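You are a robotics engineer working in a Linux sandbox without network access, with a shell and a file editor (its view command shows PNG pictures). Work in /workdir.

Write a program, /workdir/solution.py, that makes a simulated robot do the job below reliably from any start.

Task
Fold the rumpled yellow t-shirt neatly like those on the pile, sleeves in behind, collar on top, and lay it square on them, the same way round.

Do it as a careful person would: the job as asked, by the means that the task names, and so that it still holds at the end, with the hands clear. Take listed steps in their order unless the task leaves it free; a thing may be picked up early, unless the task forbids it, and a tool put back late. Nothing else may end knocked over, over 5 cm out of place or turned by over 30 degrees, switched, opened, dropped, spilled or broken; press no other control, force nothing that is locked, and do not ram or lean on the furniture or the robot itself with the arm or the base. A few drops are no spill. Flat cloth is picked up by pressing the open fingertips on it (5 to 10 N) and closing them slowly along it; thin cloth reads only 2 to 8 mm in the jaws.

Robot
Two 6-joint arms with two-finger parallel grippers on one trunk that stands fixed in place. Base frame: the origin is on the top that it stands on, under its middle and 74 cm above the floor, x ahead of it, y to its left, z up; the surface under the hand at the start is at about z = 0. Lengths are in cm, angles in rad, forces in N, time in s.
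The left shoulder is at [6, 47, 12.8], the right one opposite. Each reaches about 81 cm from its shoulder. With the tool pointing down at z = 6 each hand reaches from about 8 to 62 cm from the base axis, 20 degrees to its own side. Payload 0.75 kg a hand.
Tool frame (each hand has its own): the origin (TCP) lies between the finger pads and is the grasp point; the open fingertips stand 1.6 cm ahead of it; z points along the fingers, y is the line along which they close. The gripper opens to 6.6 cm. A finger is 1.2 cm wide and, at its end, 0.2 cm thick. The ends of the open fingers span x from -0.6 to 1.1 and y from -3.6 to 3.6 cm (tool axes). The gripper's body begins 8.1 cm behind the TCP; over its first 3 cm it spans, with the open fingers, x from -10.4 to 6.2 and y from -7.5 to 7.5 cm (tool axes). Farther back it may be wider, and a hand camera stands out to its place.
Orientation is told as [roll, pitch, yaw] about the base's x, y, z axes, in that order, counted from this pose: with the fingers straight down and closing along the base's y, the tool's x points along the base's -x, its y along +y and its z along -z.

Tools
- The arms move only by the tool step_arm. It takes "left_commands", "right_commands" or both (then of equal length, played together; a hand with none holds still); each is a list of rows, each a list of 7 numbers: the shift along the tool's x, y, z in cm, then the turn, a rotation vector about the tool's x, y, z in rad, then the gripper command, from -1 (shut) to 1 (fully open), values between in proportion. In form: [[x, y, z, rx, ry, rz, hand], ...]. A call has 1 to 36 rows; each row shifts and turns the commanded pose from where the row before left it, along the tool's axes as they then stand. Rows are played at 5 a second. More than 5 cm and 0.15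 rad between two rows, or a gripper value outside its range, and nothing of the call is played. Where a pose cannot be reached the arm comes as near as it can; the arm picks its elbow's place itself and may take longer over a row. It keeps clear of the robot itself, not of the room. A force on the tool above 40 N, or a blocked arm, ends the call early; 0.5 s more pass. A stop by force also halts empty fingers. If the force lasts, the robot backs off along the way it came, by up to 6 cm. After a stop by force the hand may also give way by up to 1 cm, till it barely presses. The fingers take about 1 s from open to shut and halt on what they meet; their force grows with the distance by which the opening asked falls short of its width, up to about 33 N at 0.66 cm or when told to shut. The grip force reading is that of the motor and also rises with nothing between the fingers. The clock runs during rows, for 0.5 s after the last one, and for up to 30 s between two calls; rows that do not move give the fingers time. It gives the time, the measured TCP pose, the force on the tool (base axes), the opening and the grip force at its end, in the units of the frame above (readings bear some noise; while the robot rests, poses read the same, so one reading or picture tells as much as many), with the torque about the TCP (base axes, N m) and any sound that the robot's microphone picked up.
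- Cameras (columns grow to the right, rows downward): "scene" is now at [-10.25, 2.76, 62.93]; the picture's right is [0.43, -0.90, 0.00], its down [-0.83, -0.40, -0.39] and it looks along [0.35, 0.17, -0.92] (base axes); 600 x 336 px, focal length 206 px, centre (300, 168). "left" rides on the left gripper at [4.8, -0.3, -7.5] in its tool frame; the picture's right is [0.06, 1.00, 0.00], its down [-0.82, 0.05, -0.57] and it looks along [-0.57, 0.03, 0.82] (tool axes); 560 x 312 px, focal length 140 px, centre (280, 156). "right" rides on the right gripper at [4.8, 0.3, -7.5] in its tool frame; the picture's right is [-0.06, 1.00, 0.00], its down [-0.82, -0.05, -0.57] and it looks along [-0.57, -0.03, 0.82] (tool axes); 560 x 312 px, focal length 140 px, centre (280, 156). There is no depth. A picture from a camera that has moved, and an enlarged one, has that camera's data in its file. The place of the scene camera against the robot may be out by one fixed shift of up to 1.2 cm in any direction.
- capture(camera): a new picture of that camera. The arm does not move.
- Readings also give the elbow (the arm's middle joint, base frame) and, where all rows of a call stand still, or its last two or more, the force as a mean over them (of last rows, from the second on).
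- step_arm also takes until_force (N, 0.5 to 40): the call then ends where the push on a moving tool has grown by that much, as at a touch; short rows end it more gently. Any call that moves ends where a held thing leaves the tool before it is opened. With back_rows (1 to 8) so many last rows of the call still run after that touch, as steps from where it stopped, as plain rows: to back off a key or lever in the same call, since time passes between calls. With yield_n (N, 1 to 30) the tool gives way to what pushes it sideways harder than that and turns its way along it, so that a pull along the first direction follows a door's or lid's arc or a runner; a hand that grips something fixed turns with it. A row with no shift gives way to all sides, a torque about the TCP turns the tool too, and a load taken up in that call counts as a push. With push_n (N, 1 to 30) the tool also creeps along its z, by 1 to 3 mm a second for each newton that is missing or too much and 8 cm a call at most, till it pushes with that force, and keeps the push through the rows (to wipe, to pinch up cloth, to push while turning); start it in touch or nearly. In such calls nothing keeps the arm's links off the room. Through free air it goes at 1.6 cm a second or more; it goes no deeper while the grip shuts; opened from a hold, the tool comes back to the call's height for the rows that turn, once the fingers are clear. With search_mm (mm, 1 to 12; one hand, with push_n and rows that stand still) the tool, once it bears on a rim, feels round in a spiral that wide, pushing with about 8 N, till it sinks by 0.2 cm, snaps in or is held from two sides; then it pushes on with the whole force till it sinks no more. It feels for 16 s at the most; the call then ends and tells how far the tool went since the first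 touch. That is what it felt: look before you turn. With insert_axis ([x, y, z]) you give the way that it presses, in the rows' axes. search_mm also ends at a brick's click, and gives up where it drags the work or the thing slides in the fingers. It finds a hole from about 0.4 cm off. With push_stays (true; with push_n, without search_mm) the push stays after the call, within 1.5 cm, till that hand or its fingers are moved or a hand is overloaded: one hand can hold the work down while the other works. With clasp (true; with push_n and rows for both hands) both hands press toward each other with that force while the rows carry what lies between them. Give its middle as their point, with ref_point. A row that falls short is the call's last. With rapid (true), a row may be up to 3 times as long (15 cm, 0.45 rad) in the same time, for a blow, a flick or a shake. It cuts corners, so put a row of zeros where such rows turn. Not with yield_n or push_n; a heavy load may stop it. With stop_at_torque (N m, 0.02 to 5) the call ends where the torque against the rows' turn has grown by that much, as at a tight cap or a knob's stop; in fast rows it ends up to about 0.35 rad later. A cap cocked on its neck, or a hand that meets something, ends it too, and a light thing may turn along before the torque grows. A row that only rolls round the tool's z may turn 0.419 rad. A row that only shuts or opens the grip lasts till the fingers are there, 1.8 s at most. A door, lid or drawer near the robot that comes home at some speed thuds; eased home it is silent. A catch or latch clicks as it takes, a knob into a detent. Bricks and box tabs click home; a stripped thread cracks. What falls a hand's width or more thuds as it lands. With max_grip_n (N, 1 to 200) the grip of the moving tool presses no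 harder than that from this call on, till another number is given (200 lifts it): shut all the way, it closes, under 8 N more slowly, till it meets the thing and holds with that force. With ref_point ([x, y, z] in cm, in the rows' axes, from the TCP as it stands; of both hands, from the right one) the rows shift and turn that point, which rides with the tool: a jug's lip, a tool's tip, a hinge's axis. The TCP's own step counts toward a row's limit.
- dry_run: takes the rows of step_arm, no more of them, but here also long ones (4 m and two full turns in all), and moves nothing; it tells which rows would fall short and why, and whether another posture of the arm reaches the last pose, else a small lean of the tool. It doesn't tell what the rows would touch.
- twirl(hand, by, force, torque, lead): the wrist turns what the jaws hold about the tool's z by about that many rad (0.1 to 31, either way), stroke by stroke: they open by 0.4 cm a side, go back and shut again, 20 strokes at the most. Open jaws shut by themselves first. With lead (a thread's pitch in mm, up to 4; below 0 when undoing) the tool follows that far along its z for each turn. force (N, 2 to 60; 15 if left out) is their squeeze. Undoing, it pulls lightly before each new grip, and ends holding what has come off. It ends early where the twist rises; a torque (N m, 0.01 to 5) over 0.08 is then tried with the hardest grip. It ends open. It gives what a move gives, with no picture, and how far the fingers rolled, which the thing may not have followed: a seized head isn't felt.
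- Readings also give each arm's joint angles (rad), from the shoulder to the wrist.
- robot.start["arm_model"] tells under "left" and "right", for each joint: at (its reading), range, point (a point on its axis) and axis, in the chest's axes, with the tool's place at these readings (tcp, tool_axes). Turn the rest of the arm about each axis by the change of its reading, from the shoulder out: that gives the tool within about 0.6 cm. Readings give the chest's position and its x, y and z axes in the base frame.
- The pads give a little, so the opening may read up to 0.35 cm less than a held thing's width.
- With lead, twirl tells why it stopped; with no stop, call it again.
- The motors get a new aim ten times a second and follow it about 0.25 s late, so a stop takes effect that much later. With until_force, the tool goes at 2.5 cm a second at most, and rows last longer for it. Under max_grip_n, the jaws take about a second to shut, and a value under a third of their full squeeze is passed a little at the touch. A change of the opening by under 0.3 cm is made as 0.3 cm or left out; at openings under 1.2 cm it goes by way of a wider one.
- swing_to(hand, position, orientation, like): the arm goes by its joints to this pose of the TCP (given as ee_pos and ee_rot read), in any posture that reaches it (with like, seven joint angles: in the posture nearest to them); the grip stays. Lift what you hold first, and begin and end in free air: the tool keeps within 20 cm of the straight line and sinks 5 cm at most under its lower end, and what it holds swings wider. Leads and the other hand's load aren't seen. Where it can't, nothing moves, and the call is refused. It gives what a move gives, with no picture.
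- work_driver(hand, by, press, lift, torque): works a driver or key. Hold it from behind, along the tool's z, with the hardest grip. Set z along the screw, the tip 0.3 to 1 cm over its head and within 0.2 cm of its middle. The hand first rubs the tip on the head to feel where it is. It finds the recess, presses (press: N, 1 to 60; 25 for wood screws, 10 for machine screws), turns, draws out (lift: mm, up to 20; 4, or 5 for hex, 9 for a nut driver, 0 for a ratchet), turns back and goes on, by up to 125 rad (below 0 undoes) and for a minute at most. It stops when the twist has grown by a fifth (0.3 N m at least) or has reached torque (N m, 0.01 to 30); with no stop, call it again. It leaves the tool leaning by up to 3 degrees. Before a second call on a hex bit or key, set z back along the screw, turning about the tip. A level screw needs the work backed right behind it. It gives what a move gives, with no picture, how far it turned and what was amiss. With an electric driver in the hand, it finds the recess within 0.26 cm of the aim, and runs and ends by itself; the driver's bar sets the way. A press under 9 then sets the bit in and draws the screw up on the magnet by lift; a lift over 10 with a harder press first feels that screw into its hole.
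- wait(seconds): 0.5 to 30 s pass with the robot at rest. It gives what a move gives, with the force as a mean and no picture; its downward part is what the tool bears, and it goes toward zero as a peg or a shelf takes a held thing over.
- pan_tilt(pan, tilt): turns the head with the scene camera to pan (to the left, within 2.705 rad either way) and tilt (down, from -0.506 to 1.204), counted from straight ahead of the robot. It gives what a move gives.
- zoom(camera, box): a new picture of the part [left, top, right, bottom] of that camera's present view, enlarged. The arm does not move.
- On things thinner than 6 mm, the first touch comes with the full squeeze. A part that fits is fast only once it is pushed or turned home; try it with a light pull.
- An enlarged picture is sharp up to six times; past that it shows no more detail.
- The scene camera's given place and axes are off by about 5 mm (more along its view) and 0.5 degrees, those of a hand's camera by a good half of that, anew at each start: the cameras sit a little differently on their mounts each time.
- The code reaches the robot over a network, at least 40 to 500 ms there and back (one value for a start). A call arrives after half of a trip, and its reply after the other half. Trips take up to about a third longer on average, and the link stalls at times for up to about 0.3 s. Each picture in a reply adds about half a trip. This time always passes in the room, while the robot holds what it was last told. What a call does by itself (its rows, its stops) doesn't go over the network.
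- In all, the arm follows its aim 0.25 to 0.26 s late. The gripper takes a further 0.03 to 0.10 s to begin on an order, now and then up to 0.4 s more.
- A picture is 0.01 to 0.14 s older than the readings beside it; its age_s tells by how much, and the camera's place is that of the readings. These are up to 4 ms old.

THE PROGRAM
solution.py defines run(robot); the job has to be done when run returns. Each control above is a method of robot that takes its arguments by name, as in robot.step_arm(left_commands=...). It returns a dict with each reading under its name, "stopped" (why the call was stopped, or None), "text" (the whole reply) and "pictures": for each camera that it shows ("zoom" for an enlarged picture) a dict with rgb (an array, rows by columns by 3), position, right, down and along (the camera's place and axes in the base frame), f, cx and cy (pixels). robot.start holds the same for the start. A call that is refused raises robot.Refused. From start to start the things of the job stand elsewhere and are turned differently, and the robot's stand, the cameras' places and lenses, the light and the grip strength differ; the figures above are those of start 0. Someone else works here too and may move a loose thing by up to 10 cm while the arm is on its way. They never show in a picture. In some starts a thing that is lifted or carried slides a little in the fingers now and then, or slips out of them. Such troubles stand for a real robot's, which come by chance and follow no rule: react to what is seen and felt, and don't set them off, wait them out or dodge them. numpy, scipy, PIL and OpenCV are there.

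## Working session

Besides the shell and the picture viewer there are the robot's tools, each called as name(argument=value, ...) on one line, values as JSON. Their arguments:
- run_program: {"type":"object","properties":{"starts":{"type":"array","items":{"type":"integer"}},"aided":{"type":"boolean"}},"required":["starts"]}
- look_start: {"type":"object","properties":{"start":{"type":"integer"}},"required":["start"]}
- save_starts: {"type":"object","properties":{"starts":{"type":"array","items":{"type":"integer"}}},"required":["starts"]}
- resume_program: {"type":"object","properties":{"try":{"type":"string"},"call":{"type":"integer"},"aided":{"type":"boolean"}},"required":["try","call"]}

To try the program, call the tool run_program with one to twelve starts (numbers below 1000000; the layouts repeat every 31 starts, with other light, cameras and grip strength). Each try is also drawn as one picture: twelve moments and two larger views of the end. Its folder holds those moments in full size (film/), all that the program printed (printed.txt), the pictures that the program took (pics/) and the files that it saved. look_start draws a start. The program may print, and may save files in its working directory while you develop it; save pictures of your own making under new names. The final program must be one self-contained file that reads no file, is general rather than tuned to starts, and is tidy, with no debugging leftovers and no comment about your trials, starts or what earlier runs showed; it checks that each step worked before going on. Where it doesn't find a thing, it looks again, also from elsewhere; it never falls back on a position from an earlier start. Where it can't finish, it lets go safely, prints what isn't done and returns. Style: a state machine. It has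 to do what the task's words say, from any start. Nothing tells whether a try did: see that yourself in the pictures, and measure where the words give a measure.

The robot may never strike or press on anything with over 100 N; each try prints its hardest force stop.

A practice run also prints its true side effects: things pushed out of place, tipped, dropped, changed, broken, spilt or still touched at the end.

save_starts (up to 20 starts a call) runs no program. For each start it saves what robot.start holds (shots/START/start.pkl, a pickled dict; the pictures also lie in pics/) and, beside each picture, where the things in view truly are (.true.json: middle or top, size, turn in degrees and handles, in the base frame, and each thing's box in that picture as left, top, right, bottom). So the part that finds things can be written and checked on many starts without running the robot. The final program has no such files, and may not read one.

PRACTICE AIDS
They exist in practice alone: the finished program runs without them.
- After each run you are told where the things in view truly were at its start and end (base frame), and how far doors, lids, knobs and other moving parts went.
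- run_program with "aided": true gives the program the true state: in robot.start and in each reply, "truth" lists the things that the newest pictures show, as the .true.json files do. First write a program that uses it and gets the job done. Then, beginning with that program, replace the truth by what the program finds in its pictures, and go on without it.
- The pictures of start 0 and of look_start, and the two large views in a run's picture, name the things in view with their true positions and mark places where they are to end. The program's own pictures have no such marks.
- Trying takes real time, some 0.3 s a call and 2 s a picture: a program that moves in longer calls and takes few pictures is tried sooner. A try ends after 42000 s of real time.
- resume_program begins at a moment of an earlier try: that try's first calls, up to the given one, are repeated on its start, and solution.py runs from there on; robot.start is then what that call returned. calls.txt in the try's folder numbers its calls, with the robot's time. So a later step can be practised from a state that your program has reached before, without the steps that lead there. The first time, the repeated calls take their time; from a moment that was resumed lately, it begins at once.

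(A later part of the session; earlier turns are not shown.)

```bash
cd /workdir; cat src/c_vision.py src/d_pattern.py
```

```text
# ---------------------------------------------------------------- pictures

class View:
    """One picture with its camera, put right by a shift and a small turn of the camera."""

    def __init__(self, picture, correction=np.zeros(6)):
        self.rgb = np.asarray(picture["rgb"])
        self.position = np.asarray(picture["position"], float) + correction[:3]
        self.axes = np.array([picture[key] for key in ("right", "down", "along")], float).T @ turn(correction[3:])
        self.f = float(picture["f"])
        self.centre = np.array([picture["cx"], picture["cy"]], float)

    def pixel(self, points):
        local = (np.asarray(points, float) - self.position) @ self.axes
        return self.centre + self.f * local[..., :2] / np.maximum(local[..., 2:], 1e-3)

    def ray(self, pixels):
        return unit(at_height((np.asarray(pixels, float) - self.centre) / self.f, 1.0) @ self.axes.T)

    def on_plane(self, pixels, point, normal):
        rays = self.ray(pixels)
        return self.position + rays * (((point - self.position) @ normal) / (rays @ normal))[..., None]

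    def sample(self, image, points):
        """The values of an image of this view at a 2-D array of points in the room."""
        where = np.clip(self.pixel(points) - 0.5, -1e4, 1e4).astype(np.float32)
        return cv2.remap(image, where[..., 0], where[..., 1], cv2.INTER_LINEAR)

    def covered_by(self, corners):
        """The pixels inside the convex hull of some points in the room."""
        mask = np.zeros(self.rgb.shape[:2], np.uint8)
        if ((corners - self.position) @ self.axes[:, 2]).min() > 1:
            cv2.fillConvexPoly(mask, cv2.convexHull(np.round(self.pixel(corners) - 0.5).astype(np.int32)), 1)
        return mask > 0


class Grid:
    """A raster over a rectangle of a plane; rows run along the first coordinate."""

    def __init__(self, low, high, per_cm):
        self.low, self.per_cm = np.asarray(low, float), per_cm
        self.shape = tuple(np.ceil((np.asarray(high) - self.low) * per_cm).astype(int))

    def points(self, cells=None):
        if cells is None:
            cells = np.stack(np.indices(self.shape), -1)
        return self.low + cells / self.per_cm

    def cells(self, points):
        return (np.asarray(points, float)[..., :2] - self.low) * self.per_cm

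    def filled(self, polygon):
        mask = np.zeros(self.shape, np.uint8)
        cv2.fillPoly(mask, [np.round(16 * self.cells(polygon)[:, ::-1]).astype(np.int32)], 1, shift=4)
        return mask > 0


class Region:
    """A patch of a plane, with its outline and the signed distance from it (negative inside)."""

    def __init__(self, grid, mask):
        self.grid, self.mask = grid, mask
        inside = mask.astype(np.uint8)
        outer = cv2.distanceTransform(1 - inside, cv2.DIST_L2, cv2.DIST_MASK_PRECISE)
        inner = cv2.distanceTransform(inside, cv2.DIST_L2, cv2.DIST_MASK_PRECISE)
        self.field = cv2.GaussianBlur(np.where(mask, 0.5 - inner, outer - 0.5) / grid.per_cm, (0, 0), 0.8)
        contour = max(cv2.findContours(inside, cv2.RETR_EXTERNAL, cv2.CHAIN_APPROX_NONE)[0], key=len)
        self.outline = resampled(grid.points(contour[:, 0, ::-1]), 0.25)
        self.area = mask.sum() / grid.per_cm ** 2
        self.centre = grid.points(np.argwhere(mask).mean(0))

    def distance(self, points):
        cells = self.grid.cells(points)
        held = np.clip(cells, 0, np.array(self.grid.shape) - 1.001)
        whole = held.astype(int)
        i, j = whole[..., 0], whole[..., 1]
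        a, b = held[..., 0] - i, held[..., 1] - j
        field = self.field
        return ((field[i, j] * (1 - b) + field[i, j + 1] * b) * (1 - a)
                + (field[i + 1, j] * (1 - b) + field[i + 1, j + 1] * b) * a
                + np.abs(cells - held).sum(-1) / self.grid.per_cm)

    def nearest_edge(self, point):
        return self.outline[np.linalg.norm(self.outline - point, axis=1).argmin()]


def resampled(polygon, spacing):
    """Evenly spaced points round a closed polygon."""
    closed = np.vstack([polygon, polygon[:1]])
    along = np.concatenate([[0], np.cumsum(np.linalg.norm(np.diff(closed, axis=0), axis=1))])
    marks = np.linspace(0, along[-1], max(3, round(along[-1] / spacing)), endpoint=False)
    return np.stack([np.interp(marks, along, closed[:, k]) for k in (0, 1)], -1)


def yellow(rgb):
    """The pixels of the cloth's colour, in light and in shade."""
    red, green, blue = cv2.split(cv2.GaussianBlur(rgb.astype(np.float32), (0, 0), 0.8))
    return ((np.minimum(red, 1.25 * green) - blue > 0.27 * red + 5) & (green < 1.13 * red) & (green > 0.48 * red))


def opened(mask, size):
    kernel = cv2.getStructuringElement(cv2.MORPH_ELLIPSE, (size, size))
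    return cv2.morphologyEx(mask.astype(np.uint8), cv2.MORPH_OPEN, kernel) > 0


def widened(mask, size):
    return cv2.dilate(mask.astype(np.uint8), cv2.getStructuringElement(cv2.MORPH_ELLIPSE, (size, size))) > 0


def patches(mask, least=1):
    """The connected parts of a mask with their holes filled, the largest first."""
    contours = cv2.findContours(mask.astype(np.uint8), cv2.RETR_EXTERNAL, cv2.CHAIN_APPROX_NONE)[0]
    return [cv2.drawContours(np.zeros(mask.shape, np.uint8), [contour], -1, 1, cv2.FILLED) > 0
            for contour in sorted(contours, key=cv2.contourArea, reverse=True) if cv2.contourArea(contour) >= least]


# ---------------------------------------------------------------- the shirt's pattern

# Half of the flat shirt's outline (cm): u from its middle line, v from its hem.
NECK, COLLAR_TIP, COLLAR_FOOT = (0.0, 43.0), (5.6, 44.0), (7.0, 43.0)
SHOULDER_TIP, CUFF_TOP, CUFF_FOOT = (13.2, 40.3), (24.5, 33.0), (18.8, 24.5)
ARMPIT, HEM_CORNER = (15.3, 26.0), (15.3, 0.0)
HALF_OUTLINE = np.array([NECK, COLLAR_TIP, COLLAR_FOOT, SHOULDER_TIP, CUFF_TOP, CUFF_FOOT, ARMPIT, HEM_CORNER])
OUTLINE = np.vstack([HALF_OUTLINE, HALF_OUTLINE[:0:-1] * (-1, 1)])
MIDDLE = np.array([0.0, 22.0])
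PATTERN_GRID = Grid((-45, -20), (45, 65), 4)
PATTERN = Region(PATTERN_GRID, PATTERN_GRID.filled(OUTLINE))
KNOTS = np.array([(u, v) for u in (-15, 0, 15) for v in (0, 14, 28, 42)] + [(-24, 30), (24, 30)], float)


def mirrored(points, crease):
    """Points reflected in a crease, given as the angle of its outward normal and its offset."""
    normal = direction(crease[0])
    return points - 2 * (points @ normal - crease[1])[..., None] * normal


def beyond(points, crease):
    return points @ direction(crease[0]) - crease[1]


class Fit:
    """The pattern laid on a silhouette: placed, slightly warped and folded along at most one crease."""

    def __init__(self, silhouette, frame, crease):
        self.silhouette, self.frame, self.crease = silhouette, frame, crease
        self.warp = np.zeros_like(KNOTS)
        self.edge = silhouette.outline[::4]
        self.rim = resampled(OUTLINE, 1.5)
        self.rigid_error = self.error = math.inf

    def _shift(self, local):
        weights = np.exp(-((local[..., None, :] - KNOTS) ** 2).sum(-1) / (2 * 9.0 ** 2))
        return weights @ self.warp / (weights.sum(-1, keepdims=True) + 0.05)

    def unfolded(self, local):
        local = np.asarray(local, float)
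        return self.frame.world(local + self._shift(local))

    def world(self, local):
        points = self.unfolded(local)
        if self.crease is None:
            return points
        return np.where(beyond(points, self.crease)[..., None] > 0, mirrored(points, self.crease), points)

    def _pattern_distance(self, points):
        local = self.frame.local(points)
        return PATTERN.distance(local - self._shift(local - self._shift(local)))

    def gaps(self):
        """How far the silhouette's edge is from the pattern's, and the pattern is outside it."""
        off_edge = self._pattern_distance(self.edge)
        if self.crease is not None:
            off_edge = np.minimum(off_edge, self._pattern_distance(mirrored(self.edge, self.crease)))
            off_edge = np.maximum(off_edge, beyond(self.edge, self.crease))
        return np.concatenate([off_edge, np.maximum(self.silhouette.distance(self.world(self.rim)), 0)])

    def refine(self, warped):
        def residuals(values):
            self.frame = Frame(values[:2], values[2])
            if self.crease is not None:
                self.crease = values[3:5]
            if warped:
                self.warp = values[5:].reshape(-1, 2)
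            return np.concatenate([self.gaps(), 0.3 * self.warp.ravel()])

        start = [*self.frame.origin, self.frame.angle, *((0, 0) if self.crease is None else self.crease)]
        start = np.concatenate([start, self.warp.ravel() if warped else []])
        scale = np.concatenate([[1, 1, 0.04, 0.03, 1], np.ones(len(start) - 5)])
        best = least_squares(lambda step: residuals(start + step * scale), np.zeros(len(start)),
                             loss="soft_l1", f_scale=0.7, max_nfev=25).x
        residuals(start + best * scale)
        self.error = float(np.sqrt(np.mean(np.minimum(np.abs(self.gaps()), 4) ** 2)))
        if not warped:
            self.rigid_error = self.error
        return self

    def lies_single(self, local, margin):
        """Whether no other part of the shirt lies within margin of a point of the pattern."""
        if self.crease is None:
            return True
        point = self.unfolded(local)
        return bool(self._pattern_distance(mirrored(point, self.crease)) > margin)


def likely_creases(silhouette):
    """The long straight stretches of the silhouette's hull."""
    hull = cv2.convexHull(silhouette.outline.astype(np.float32))
    corners = cv2.approxPolyDP(hull, 1.6, True)[:, 0].astype(float)
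    creases = []
    for start, end in zip(corners, np.roll(corners, -1, 0)):
        normal = unit([end[1] - start[1], start[0] - end[0]])
        normal *= np.sign((start - silhouette.centre) @ normal)
        if np.linalg.norm(end - start) > 13:
            creases.append(np.array([heading(normal), start @ normal]))
    return creases


def rough_frames(silhouette, crease, count):
    """The best few placings of the pattern from a coarse search."""
    edge, rim = resampled(silhouette.outline, 4.0), resampled(OUTLINE, 5.0) - MIDDLE
    span = 6 if crease is None else 15
    steps = np.arange(-span, span + 1, 2.5)
    middles = silhouette.centre + np.stack(np.meshgrid(steps, steps), -1).reshape(-1, 1, 2)
    found = []
    for angle in np.radians(np.arange(0, 360, 10)):
        frame = Frame((0, 0), angle)
        off_edge = PATTERN.distance(frame.local(edge - middles) + MIDDLE)
        laid = middles + frame.world(rim)
        if crease is not None:
            off_edge = np.minimum(off_edge, PATTERN.distance(frame.local(mirrored(edge, crease) - middles) + MIDDLE))
            off_edge = np.maximum(off_edge, beyond(edge, crease))
            laid = np.where(beyond(laid, crease)[..., None] > 0, mirrored(laid, crease), laid)
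        cost = np.minimum(np.abs(off_edge), 4).mean(1) + np.clip(silhouette.distance(laid), 0, 4).mean(1)
        found.append((cost.min(), Frame(middles[cost.argmin(), 0] - frame.world(MIDDLE), angle)))
    dips = [entry for k, entry in enumerate(found) if entry[0] <= min(found[k - 1][0], found[(k + 1) % 36][0])]
    return [frame for _, frame in sorted(dips, key=lambda entry: entry[0])[:count]]


def fit_pattern(silhouette):
    """The ways in which the shirt, flat or folded once, explains a silhouette; the best first."""
    fits = [Fit(silhouette, frame, crease).refine(False)
            for crease in [None] + likely_creases(silhouette) for frame in rough_frames(silhouette, crease, 3)]
    fits.sort(key=lambda fit: fit.rigid_error)
    chosen = fits[:4] + [fit for fit in fits[4:] if fit.crease is None][:1]
    return sorted((fit.refine(True) for fit in chosen), key=lambda fit: fit.error + fit.rigid_error)


def tips_of(silhouette, depth=3.0):
    """The corners of a silhouette, as (index on its outline, inward direction, sharpness)."""
    outline = silhouette.outline
    step = round(depth / 0.25)
    before, after = np.roll(outline, step, 0) - outline, np.roll(outline, -step, 0) - outline
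    inwards = unit(unit(before) + unit(after))
    sharpness = np.where(silhouette.distance(outline + 0.5 * (before + after)) < 0,
                         math.pi - np.arccos(np.clip((unit(before) * unit(after)).sum(1), -1, 1)), 0)
    return [(k, inwards[k], float(sharpness[k])) for k in range(len(outline))
            if sharpness[k] > 0.5 and sharpness[k] >= np.roll(sharpness, step - k)[:2 * step + 1].max()]


def likely_hems(silhouette):
    """Straight edges between two corners that may be the hem: (doubt, frame, width), the best first."""
    outline, found = silhouette.outline, []
    corners = [index for index, _, sharpness in tips_of(silhouette) if sharpness > 0.6]
    for first, second in itertools.permutations(corners, 2):
        ring = np.roll(outline, -first, 0)
        last = (second - first) % len(outline)
        width = np.linalg.norm(ring[last] - ring[0])
        if not 23 < width < 36 or 0.25 * last > 1.3 * width:
            continue
        frame = Frame((ring[0] + ring[last]) / 2, heading(ring[last] - ring[0]) + math.pi / 2)
        if frame.local(silhouette.centre)[1] < 0:
            frame = Frame(frame.origin, frame.angle + math.pi)
        ring = frame.local(ring)
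        doubt = ((width - 30.8) / 2.5) ** 2 + (np.abs(ring[:last, 1]).mean() / 0.9) ** 2
        doubt += excess((34 - ring[:, 1].max()) / 4) + excess((ring[:, 1].max() - 47) / 2)
        for corner, way in ((0, -1), (last, 1)):
            flank = (ring[(corner + way * np.arange(12, 76)) % len(ring)] - ring[corner]) * (-np.sign(ring[corner, 0]), 1)
            slant = np.median(np.arctan2(flank[:, 0], flank[:, 1]))
            doubt += (slant / (0.21 if slant < 0 else 0.49)) ** 2 + np.abs(flank @ direction(-slant)).mean() ** 2
        found.append((float(doubt), frame, float(width)))
    return sorted(found, key=lambda entry: entry[0])


# The shirt's top edge from the middle of the neck to past the shoulder: u and v from the neck.
HALF_TOP = np.array([(0, -0.3), (1, -0.23), (2, -0.11), (3, 0.1), (4, 0.39), (4.5, 0.64), (5, 0.98), (5.5, 0.93),
                     (6, 0.54), (6.5, 0.06), (7, -0.19), (8, -0.66), (9, -1.12), (10, -1.53), (14, -3.5)])


def likely_collars(silhouette, reach=10.0):
    """The stretches of the outline that look most like the collar: (error, frame at the neck), the best first."""
    half = HALF_TOP[HALF_TOP[:, 0] <= reach]
    top = np.vstack([half[:0:-1] * (-1, 1), half])
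    before, after = np.roll(silhouette.outline, 21, 0), np.roll(silhouette.outline, -21, 0)
    ups = unit(after - before)[:, ::-1] * (-1, 1)
    ups *= np.sign(np.median(silhouette.distance(silhouette.outline + ups)))
    necks = (before + after) / 2 - 0.95 * ups
    laid = necks[:, None] + top[:, :1] * (ups[:, ::-1] * (1, -1))[:, None] + top[:, 1:] * ups[:, None]
    errors = (silhouette.distance(laid) ** 2).mean(1)
    shoulders = np.maximum(top[:, :1] * (1, -1) - 6, 0) / 4

    def residuals(values):
        bent = top * (1 + values[3] / 10, 1) + np.outer(shoulders @ values[4:], (0, 1))
        return np.concatenate([silhouette.distance(Frame(values[:2], values[2] / 8).world(bent)), 0.75 * values[3:]])

    dips = [k for k in np.argsort(errors) if errors[k] <= np.roll(errors, 10 - k)[:21].min()]
    fits = [least_squares(residuals, [*necks[k], 8 * heading(ups[k]), 0, 0, 0], max_nfev=15) for k in dips[:5]]
    return [(math.sqrt(2 * fit.cost / len(top)), Frame(fit.x[:2], fit.x[2] / 8))
            for fit in sorted(fits, key=lambda fit: fit.cost)]


def farthest(points, axis, way, marks):
    """How far an outline goes one way along an axis, at these marks of the other axis."""
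    return np.array([way * max(way * points[np.abs(points[:, 1 - axis] - mark) < 0.4, axis], default=0.0)
                     for mark in marks])


class Edge:
    """The straight line nearest to one side of an outline, between two marks."""

    def __init__(self, points, axis, way, low, high):
        marks = np.linspace(low, high, 15)
        values = farthest(points, axis, way, marks)
        first, second = np.triu_indices(len(marks), 4)
        self.slope = float(np.median((values[second] - values[first]) / (marks[second] - marks[first])))
        self.offset = float(np.median(values - self.slope * marks))
        self.roughness = float(np.sqrt(np.mean((values - self.at(marks)) ** 2)))

    def at(self, mark):
        return self.offset + self.slope * mark


class Trunk:
    """The hem and the two sides of a shirt that lies stretched out below its collar."""

    def __init__(self, silhouette, collar):
        self.collar = collar
        self.frame = Frame(collar.origin, heading(collar.origin - silhouette.centre))
        for _ in range(3):
            frame, points = self.frame, self.frame.local(silhouette.outline)
            self.hem = Edge(points, 1, -1, -7, 7)
            self.sides = {way: Edge(points, 0, way, self.hem.offset + 4, self.hem.offset + 19) for way in (-1, 1)}
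            middle = sum(side.at(self.hem.offset + 8) for side in self.sides.values()) / 2
            self.frame = Frame(collar.origin, heading(collar.origin - frame.world((middle, self.hem.offset + 8))))
        self.frame, self.length = frame, -self.hem.offset
        self.width = self.sides[1].at(8 - self.length) - self.sides[-1].at(8 - self.length)
        self.roughness = max(edge.roughness for edge in (self.hem, *self.sides.values()))

    def near_hem(self, way, from_side, from_hem):
        """The point that lies so far inside one side and so far above the hem."""
        u = self.sides[way].at(5 - self.length) - way * from_side
        return self.frame.world((u, self.hem.at(u) + from_hem))
```

```bash
cd /workdir; cat src/e_room.py src/f_plan.py
```

```text
# ---------------------------------------------------------------- the camera, the pile and the table

TABLE_GRID = Grid((-30, -70), (75, 70), 2)
CLOTH_HEIGHT = 0.5


def fingertip_pixel(view, backdrop, tip, axes):
    """Where the end of the shut fingers shows against the backdrop, or None."""
    expected = view.pixel(tip)
    along = unit(expected - view.pixel(tip - 4 * axes[:, 2]))
    per_cm = view.f / np.linalg.norm(tip - view.position)
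    pixels = np.stack(np.indices(view.rgb.shape[:2])[::-1], -1) + 0.5
    before = backdrop.sample(backdrop.rgb, view.position + 50 * view.ray(pixels))
    ratio = ((cv2.GaussianBlur(view.rgb, (0, 0), 1.5) + 8.0) / (before + 8.0)).min(-1)
    ratio = np.clip(200 * ratio, 0, 200).astype(np.uint8)
    near = np.linalg.norm(pixels - expected, axis=-1) < 5 * per_cm
    if near.sum() < 100:
        return None
    limit = cv2.threshold(ratio[near], 0, 1, cv2.THRESH_OTSU)[0]
    fingers = patches(opened(near & (ratio <= limit), 5), per_cm ** 2)
    if not fingers:
        return None
    found = pixels[fingers[0]]
    reach = found @ along
    end = found[reach > reach.max() - 0.35 * per_cm].mean(0)
    end += along * (reach.max() - end @ along)
    return end if np.linalg.norm(end - expected) < 4 * per_cm else None


def camera_correction(sightings):
    """The shift and turn of the scene camera that best explain (picture, point, pixel) sightings."""
    def residuals(correction):
        misses = []
        for picture, point, pixel in sightings:
            view = View(picture, correction)
            misses.append((view.pixel(point) - pixel) * np.linalg.norm(point - view.position) / view.f / 0.35)
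        return np.concatenate(misses)

    spread = np.array([1.0, 1.0, 1.0, 0.012, 0.012, 0.012])
    best = least_squares(lambda x: np.concatenate([residuals(x * spread), x]), np.zeros(6),
                         loss="soft_l1", f_scale=1.5).x * spread
    return best, float(np.median(np.linalg.norm(residuals(best).reshape(-1, 2), axis=1)) * 0.35)


class Pile:
    """The stack of folded shirts; its frame lies in the middle of the top one."""

    HALF_SIZE = np.array([9.2, 11.2])
    PRINT = np.array([0.0, -4.8])
    HEIGHT = 6.2

    def __init__(self, frame):
        self.frame = frame

    def corners(self, margin=0.0, height=HEIGHT):
        ring = self.frame.world(np.array([(1, 1), (-1, 1), (-1, -1), (1, -1)]) * (self.HALF_SIZE + margin))
        return np.vstack([at_height(ring, height), at_height(ring, 0.0)])

    def distance(self, points):
        return box_distance(self.frame.local(points), self.HALF_SIZE + 0.5)


def top_of_pile(view):
    """The yellow patches at the pile's height that bear a print: (cloth, print) pairs of regions."""
    grid = Grid(TABLE_GRID.low, (75, 70), 5)
    cloth = view.sample(255 * yellow(view.rgb).astype(np.uint8), at_height(grid.points(), Pile.HEIGHT)) > 127
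    colours = view.sample(view.rgb, at_height(grid.points(), Pile.HEIGHT))
    found = []
    for patch in patches(cloth, 200 * grid.per_cm ** 2):
        marks = opened(patch & ~cloth & (colours.max(-1) > 0.4 * np.median(colours[patch & cloth][:, 0])), 7)
        marks = patches(widened(marks, 9), 35 * grid.per_cm ** 2)
        if marks:
            found.append((Region(grid, patch), Region(grid, marks[0])))
    return sorted(found, key=lambda pair: -pair[1].area)


def fit_pile(view, cloth, mark):
    """Fits the top shirt's edges that face away from the camera, with the print off its middle."""
    along = np.linspace(-0.7, 0.7, 12)[:, None]
    outwards = np.repeat([(1, 0), (-1, 0), (0, -1), (0, 1)], len(along), axis=0)
    rim = (outwards + np.tile(along, (4, 1)) * outwards[:, ::-1]) * (Pile.HALF_SIZE - (0.3, 0.4))

    def residuals(values):
        frame = Frame(values[:2], values[2] / 10)
        gaps = cloth.distance(frame.world(rim))
        hides_side = ((rim - frame.local(view.position)) * outwards).sum(-1) > 2
        gaps = np.where(hides_side, gaps, np.maximum(gaps, 0) + 0.1 * np.minimum(gaps, 0))
        return np.concatenate([gaps, np.tile(frame.local(mark.centre) - Pile.PRINT, 12)])

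    starts = [np.array([*Frame(mark.centre, angle).world(-Pile.PRINT), 10 * angle])
              for angle in np.radians(np.arange(0, 360, 6))]
    start = min(starts, key=lambda values: np.minimum(np.abs(residuals(values)), 3).sum())
    best = least_squares(residuals, start, loss="cauchy", f_scale=0.6, diff_step=1e-3)
    return Pile(Frame(best.x[:2], wrapped(best.x[2] / 10))), float(np.abs(best.fun).mean())


class Table:
    """How far a point is from the table's edge and from the things that stand on it."""

    def __init__(self, view):
        floor = at_height(TABLE_GRID.points(), 0.0)
        cloth = widened(view.sample(255 * yellow(view.rgb).astype(np.uint8), floor) > 0, 9)
        tone = np.log(cv2.medianBlur(view.sample(view.rgb, floor), 5) + 6.0)
        change = tone - np.median(tone[widened(cloth, 21) & ~cloth], axis=0)
        light = change.mean(-1)
        hue = np.linalg.norm(change - light[..., None], axis=-1)
        bare = patches(opened((np.abs(light + 0.2) < 0.8) & (hue < 0.12 - 0.1 * np.minimum(light, 0)), 5))[0]
        top = TABLE_GRID.filled(cv2.convexHull(TABLE_GRID.points()[bare].astype(np.float32))[:, 0])
        things = opened(top & ~bare & ~cloth, 9)
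        things |= np.linalg.norm(floor, axis=-1) < POST_FOOT_RADIUS
        for shoulder in SHOULDER.values():
            things |= np.linalg.norm(floor[..., :2] - shoulder[:2], axis=-1) < ARM_FOOT_RADIUS
        self.top, self.things = Region(TABLE_GRID, top), Region(TABLE_GRID, things)


class Sight:
    """The shirt as one close-up shows it."""

    def __init__(self, view, silhouette):
        self.view, self.silhouette = view, silhouette
        points = silhouette.grid.points()
        colours = view.sample(view.rgb, at_height(points, CLOTH_HEIGHT))
        lit = colours.max(-1) > 0.4 * np.median(colours[silhouette.mask][:, 0])
        self.print = points[opened((silhouette.field < -0.7) & ~yellow(colours) & lit, 7)]

    def print_area(self, frame, middle, half_size=(9, 9)):
        """How much of the print shows in a rectangle of a frame."""
        inside = box_distance(frame.local(self.print) - middle, half_size) < 0
        return float(inside.sum()) / self.silhouette.grid.per_cm ** 2


class Eyes:
    """The scene camera and what it has shown of the pile and the table."""

    PAN, TILT = 0.0, 1.2

    def __init__(self, robot):
        self.robot = robot
        self.correction = np.zeros(6)
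        self.overview = self.pile = self.table = None

    def turn_head(self, pan=PAN, tilt=TILT):
        self.robot.pan_tilt(pan=pan, tilt=tilt)

    def capture(self):
        self.overview = View(self.robot.capture(camera="scene")["pictures"]["scene"], self.correction)
        return self.overview

    def enlarge(self, points, margin):
        """The raw picture of the part of the view that holds these points."""
        around = np.reshape(points, (-1, 1, 3)) + margin * np.array([(1, 1, 0), (1, -1, 0), (-1, 1, 0), (-1, -1, 0)])
        pixels = self.overview.pixel(around.reshape(-1, 3))
        size = np.array(self.overview.rgb.shape[1::-1])
        low = np.clip(pixels.min(0), 0, size - 20)
        high = np.clip(pixels.max(0), low + 20, size)
        return self.robot.zoom(camera="scene", box=[*low.tolist(), *high.tolist()])["pictures"]["zoom"]

    def close_up(self, points, margin):
        return View(self.enlarge(points, margin), self.correction)

    def find_pile(self):
        """Looks for the pile in the newest overview; keeps the last sighting if it is covered."""
        found = [fit_pile(self.overview, *pair) for pair in top_of_pile(self.overview)]
        pile, error = min(found, key=lambda entry: entry[1], default=(None, math.inf))
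        if error < 0.8:
            self.pile = pile
        return error < 0.8

    def _cloth(self, view, grid):
        mask = yellow(view.rgb) & ~view.covered_by(self.pile.corners(1.2))
        mask = view.sample(255 * mask.astype(np.uint8), at_height(grid.points(), CLOTH_HEIGHT)) > 127
        return patches(opened(mask, 3), 30 * grid.per_cm ** 2)

    def find_shirt(self):
        """The shirt beside the pile, or None if the newest overview does not show it."""
        rough = self._cloth(self.overview, TABLE_GRID)
        if not rough:
            return None
        points = TABLE_GRID.points()[rough[0]]
        view = self.close_up(at_height(points[::7], 0.0), 4)
        grid = Grid(points.min(0) - 8, points.max(0) + 8, 6)
        fine = self._cloth(view, grid)
        return Sight(view, Region(grid, fine[0])) if fine else None


# ---------------------------------------------------------------- planning

TWISTS = np.radians(np.arange(-140, 141, 5))
TILTS = np.radians(np.arange(-30, 51, 5))
LEANS = turn([(0, 0, 0)] + [angle * at_height(direction(azimuth), 0.0) for angle in np.radians(np.arange(12, 100, 12))
                            for azimuth in np.radians(np.arange(0, 360, 20))])


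def pose_costs(side, point, axes, pile, partner=None):
    """How awkward poses are: out of reach, or near the post, the pile, the table or the other hand."""
    span, bend, forearm = arm_posture(side, point + 1.0 * UP, axes)
    roll = np.arctan2((forearm * axes[..., 1]).sum(-1), -(forearm * axes[..., 0]).sum(-1))
    cost = 8 * excess(span - WRIST_REACH + 0.5) + 100 * excess(bend - WRIST_BEND + 0.08)
    sideways = unit(np.cross(UP, forearm))
    droop = (np.cross(sideways, forearm) * axes[..., 2]).sum(-1)
    cost += 30 * excess(0.3 - droop) + 30 * excess(np.abs(roll) - 2.5)
    hull = point + np.swapaxes(axes @ GRIPPER_HULL.T, -1, -2)
    arm = (point - HAND * axes[..., 2])[..., None, :] - forearm[..., None, :] * np.array([[0], [9], [18]])
    cost += 2 * excess(4 - post_distance(hull).min(-1)) + 2 * excess(7.5 - post_distance(arm).min(-1))
    cost += 5 * excess(1 - hull[..., 2].min(-1))
    if pile.distance(point) < 25 and point[2] < 25:
        cost += 5 * excess(2 - np.maximum(pile.distance(hull), hull[..., 2] - Pile.HEIGHT).min(-1))
    if partner is not None:
        middle = (point[:2] + partner[:2]) / 2
        cost += 3 * excess(((hull[..., :2] - middle) @ unit(partner[:2] - middle)).max(-1) + 2.5)
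    return cost + (1.0 if point[2] < 10 else 0.3) * (1 + axes[..., 2, 2]) + (point[2] < 10) * 2 * axes[..., 2, 1] ** 2


class Pinch:
    """Where the fingers are to pinch, and the heading of the line along which they close."""

    def __init__(self, point, closing, height=0.3, strictness=4.0):
        self.point, self.closing, self.strictness = at_height(point, height), closing, strictness


class Plan:
    """Poses for one hand or two along legs of points, so that the cloth in the fingers is twisted little.

    A hand starts with a Pinch or from the pose in which it holds cloth already. A leg gives each
    hand an array of points.
    """

    def __init__(self, pile, starts, legs, twist_cost=1.0):
        sides = list(starts)
        first = {side: start.point if isinstance(start, Pinch) else start[0] for side, start in starts.items()}
        lines = {side: np.vstack([first[side]] + [leg[side] for leg in legs]) for side in sides}
        ends = np.cumsum([0] + [len(leg[sides[0]]) for leg in legs])
        keys = sorted({*ends, *((a + b) // 2 for a, b in zip(ends, ends[1:]) if b - a > 4)})
        across = lines[sides[0]] - lines[sides[-1]]
        turns = np.unwrap(np.arctan2(across[:, 1], across[:, 0]))[keys]
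        self.cost, poses = 0.0, {}
        for side in sides:
            partners = lines[OTHER[side]][keys] if len(sides) == 2 else [None] * len(keys)
            cost, axes = self._key_axes(pile, side, starts[side], lines[side][keys], partners, turns, twist_cost)
            self.cost += cost
            every = Slerp(keys, Rotation.from_matrix(axes))(np.arange(ends[-1] + 1)).as_matrix() if legs else axes
            poses[side] = list(zip(lines[side], every))
        self.starts = {side: poses[side][0] for side in sides}
        self.legs = [{side: poses[side][a + 1:b + 1] for side in sides} for a, b in zip(ends, ends[1:])]

    @staticmethod
    def _key_axes(pile, side, start, points, partners, turns, twist_cost):
        yaws = [bearing(side, point) + TWISTS for point in points]
        options = [LEANS @ tool_axes(yaw[:, None], 0.0) for yaw in yaws]
        if isinstance(start, Pinch):
            options[0] = tool_axes(yaws[0][:, None], TILTS)
            total = start.strictness * wrapped(yaws[0] + math.pi / 2 - start.closing, math.pi) ** 2
        else:
            yaws[0] = np.array([bearing(side, points[0]) + wrapped(yaw_of(start[1]) - bearing(side, points[0]))])
            options[0], total = start[1][None, None], np.zeros(1)
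        costs = [pose_costs(side, *stop) for stop in zip(points, options, itertools.repeat(pile), partners)]
        if isinstance(start, Pinch):
            total += costs[0].min(1) + 0.15 * TWISTS ** 2
        came_from = []
        for k in range(1, len(points)):
            twist = yaws[k] - yaws[k - 1][:, None]
            step = total[:, None] + twist_cost * (twist - turns[k] + turns[k - 1]) ** 2 + 50 * excess(np.abs(twist) - 2)
            came_from.append(step.argmin(0))
            total = step.min(0) + costs[k].min(1) + 0.05 * TWISTS ** 2
        chosen = [total.argmin()]
        for links in reversed(came_from):
            chosen.insert(0, links[chosen[0]])
        axes = []
        for index, option, cost in zip(chosen, options, costs):
            change = 0.7 * ((option[index][..., 2] - axes[-1][:, 2]) ** 2).sum(-1) if axes else 0
            axes.append(option[index, (cost[index] + change).argmin()])
        return float(total.min()), np.array(axes)


def slope_down(length, drag, end_height=1.2):
    """The profile, as (way still to go, height), on which hanging cloth of this length is laid down."""
    share = np.linspace(0, 1, 9)
    return np.stack([(length + drag) * (1 - share), end_height + (length + 2.5 - end_height) * (1 - share ** 1.35)], -1)


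def lay_points(spot, way, profile):
    """The points of a hand that follows a profile along a way and ends above spot."""
    return at_height(np.asarray(spot)[:2] - profile[:, :1] * way, profile[:, 1])


def lift_points(starts, ends, count=6):
    """Ways on which two hands rise early, turn about each other and keep the cloth between them spread."""
    share = np.linspace(0, 1, count + 1)[1:]
    first, last = (pair["left"] - pair["right"] for pair in (starts, ends))
    angles = heading(first) + share ** 1.5 * wrapped(heading(last) - heading(first))
    spans = np.interp(share, (0, 1), (np.linalg.norm(first[:2]), np.linalg.norm(last[:2])))
    start, end = sum(starts.values()) / 2, sum(ends.values()) / 2
    middles = start + (end - start) * np.stack([share ** 1.5, share ** 1.5, 1 - (1 - share) ** 2], -1)
    return {side: middles + at_height(SIGN[side] * spans[:, None] / 2 * direction(angles), 0.0) for side in SIDES}


def reach_cost(side, points, height=0.0):
    """How awkward it is for a hand to work above these points of the table."""
    shoulder = SHOULDER[side][:2]
    offset = points - shoulder
    distance = np.linalg.norm(offset, axis=-1) + 1e-6
    stretch = np.hypot(distance, max(height - 13, 0)) - 0.5 * min(height, 14)
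    post = (POST_FOOT + (POST_TOP - POST_FOOT) * (height + 8) / POST_TOP[2])[:2] - shoulder
    share = np.clip(offset @ post / distance ** 2, 0, 1)
    gap = np.linalg.norm(share[..., None] * offset - post, axis=-1)
    behind = (share < 1) & (SIGN[side] * (offset[..., 0] * post[1] - offset[..., 1] * post[0]) > 0)
    return (0.01 * excess(stretch - 56) + 0.5 * excess(stretch - 69) + 0.1 * excess(21 - distance)
            + 0.3 * excess(np.where(behind, 12 + gap, 12 - gap)))


def pair_cost(points, height=0.0):
    """How awkward it is for both hands to work above their points at once."""
    cost = 30 * excess(-0.1 - unit(points["left"] - points["right"])[..., 1])
    for side in SIDES:
        arm, other = (points[each] - SHOULDER[side][:2] for each in (side, OTHER[side]))
        share = np.clip((other * arm).sum(-1) / ((arm * arm).sum(-1) + 1e-6), 0, 1)
        cost += reach_cost(side, points[side], height)
        cost += 0.1 * excess(13 - np.linalg.norm(other - share[..., None] * arm, axis=-1))
    return cost


def snug_cost(points):
    """How awkward it is for hands that work close together to lean away from each other."""
    return sum(20 * excess(0.2 - (unit(points[side] - points[OTHER[side]])
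                                  * unit(SHOULDER[side][:2] - points[side])).sum(-1)) for side in SIDES)


def both_ways(first, second):
    """The two ways to share two things out between the hands."""
    return [{"left": first, "right": second}, {"left": second, "right": first}]


class Floor:
    """How crowded each point of the table is: by things, by its edge, or hidden behind the pile."""

    def __init__(self, eyes):
        points = TABLE_GRID.points()
        shadow = eyes.overview.on_plane(eyes.overview.pixel(eyes.pile.corners()), np.zeros(3), UP)[:, :2]
        hidden = Region(TABLE_GRID, TABLE_GRID.filled(cv2.convexHull(shadow.astype(np.float32))[:, 0]))
        things = np.minimum(eyes.table.things.field, eyes.pile.distance(points))
        self.crowding = (excess(2 - things) + 0.1 * excess(6 - things) + 0.5 * excess(2.5 - hidden.field)
                         + 0.6 * excess(eyes.table.top.field + 2) + 0.05 * excess(eyes.table.top.field + 6))
        free = eyes.table.top.mask & (self.crowding < 0.5)
        self.middles = points[free & (np.abs(points[..., 1]) < 42) & (points[..., 0] > 0) & (points % 2 == 0).all(-1)]

    def at(self, points):
        cells = np.clip(np.round(TABLE_GRID.cells(points)).astype(int), 0, np.array(TABLE_GRID.shape) - 1)
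        return self.crowding[cells[..., 0], cells[..., 1]]


class Places:
    """The frames in which a footprint lies fairly free on the table, with the cost of each."""

    def __init__(self, floor, footprint):
        origins, angles, costs = [], [], []
        for angle in np.radians(np.arange(-180, 180, 7.5)):
            turned = Frame((0, 0), angle).world(footprint)
            origins.append(floor.middles - turned.mean(0))
            angles.append(np.full(len(floor.middles), angle))
            crowding = floor.at(origins[-1][:, None] + turned)
            costs.append(2 * crowding.mean(1) + 0.2 * crowding.max(1)
                         + 0.01 * np.linalg.norm(floor.middles - (20, 0), axis=1))
        costs = np.concatenate(costs)
        kept = costs < costs.min() + 15
        self.origins, self.angles, self.costs = np.vstack(origins)[kept], np.concatenate(angles)[kept], costs[kept]
        self.v = direction(self.angles)
        self.u = self.v[:, ::-1] * (1, -1)

    def world(self, local):
        return self.origins + local[0] * self.u + local[1] * self.v

    def pair(self, spots, shift=(0, 0), height=0.0):
        """The cost in each frame of having the hands above these spots."""
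        return pair_cost({side: self.world(np.add(spot, shift)) for side, spot in spots.items()}, height)

    def either(self, first, second):
        return np.minimum(*(self.pair(spots) for spots in both_ways(first, second)))

    def lay(self, spots, way, profile):
        """The cost in each frame of laying cloth down along a way, with the hands ending on these spots."""
        return self.pair(spots) + self.pair(spots, -profile[0, 0] * np.array(way), profile[0, 1])

    def best(self, costs):
        total = self.costs + costs
        return float(total.min()), Frame(self.origins[total.argmin()], self.angles[total.argmin()])


def lattice(us, vs):
    return np.array([(u, v) for u in us for v in vs], float)
```

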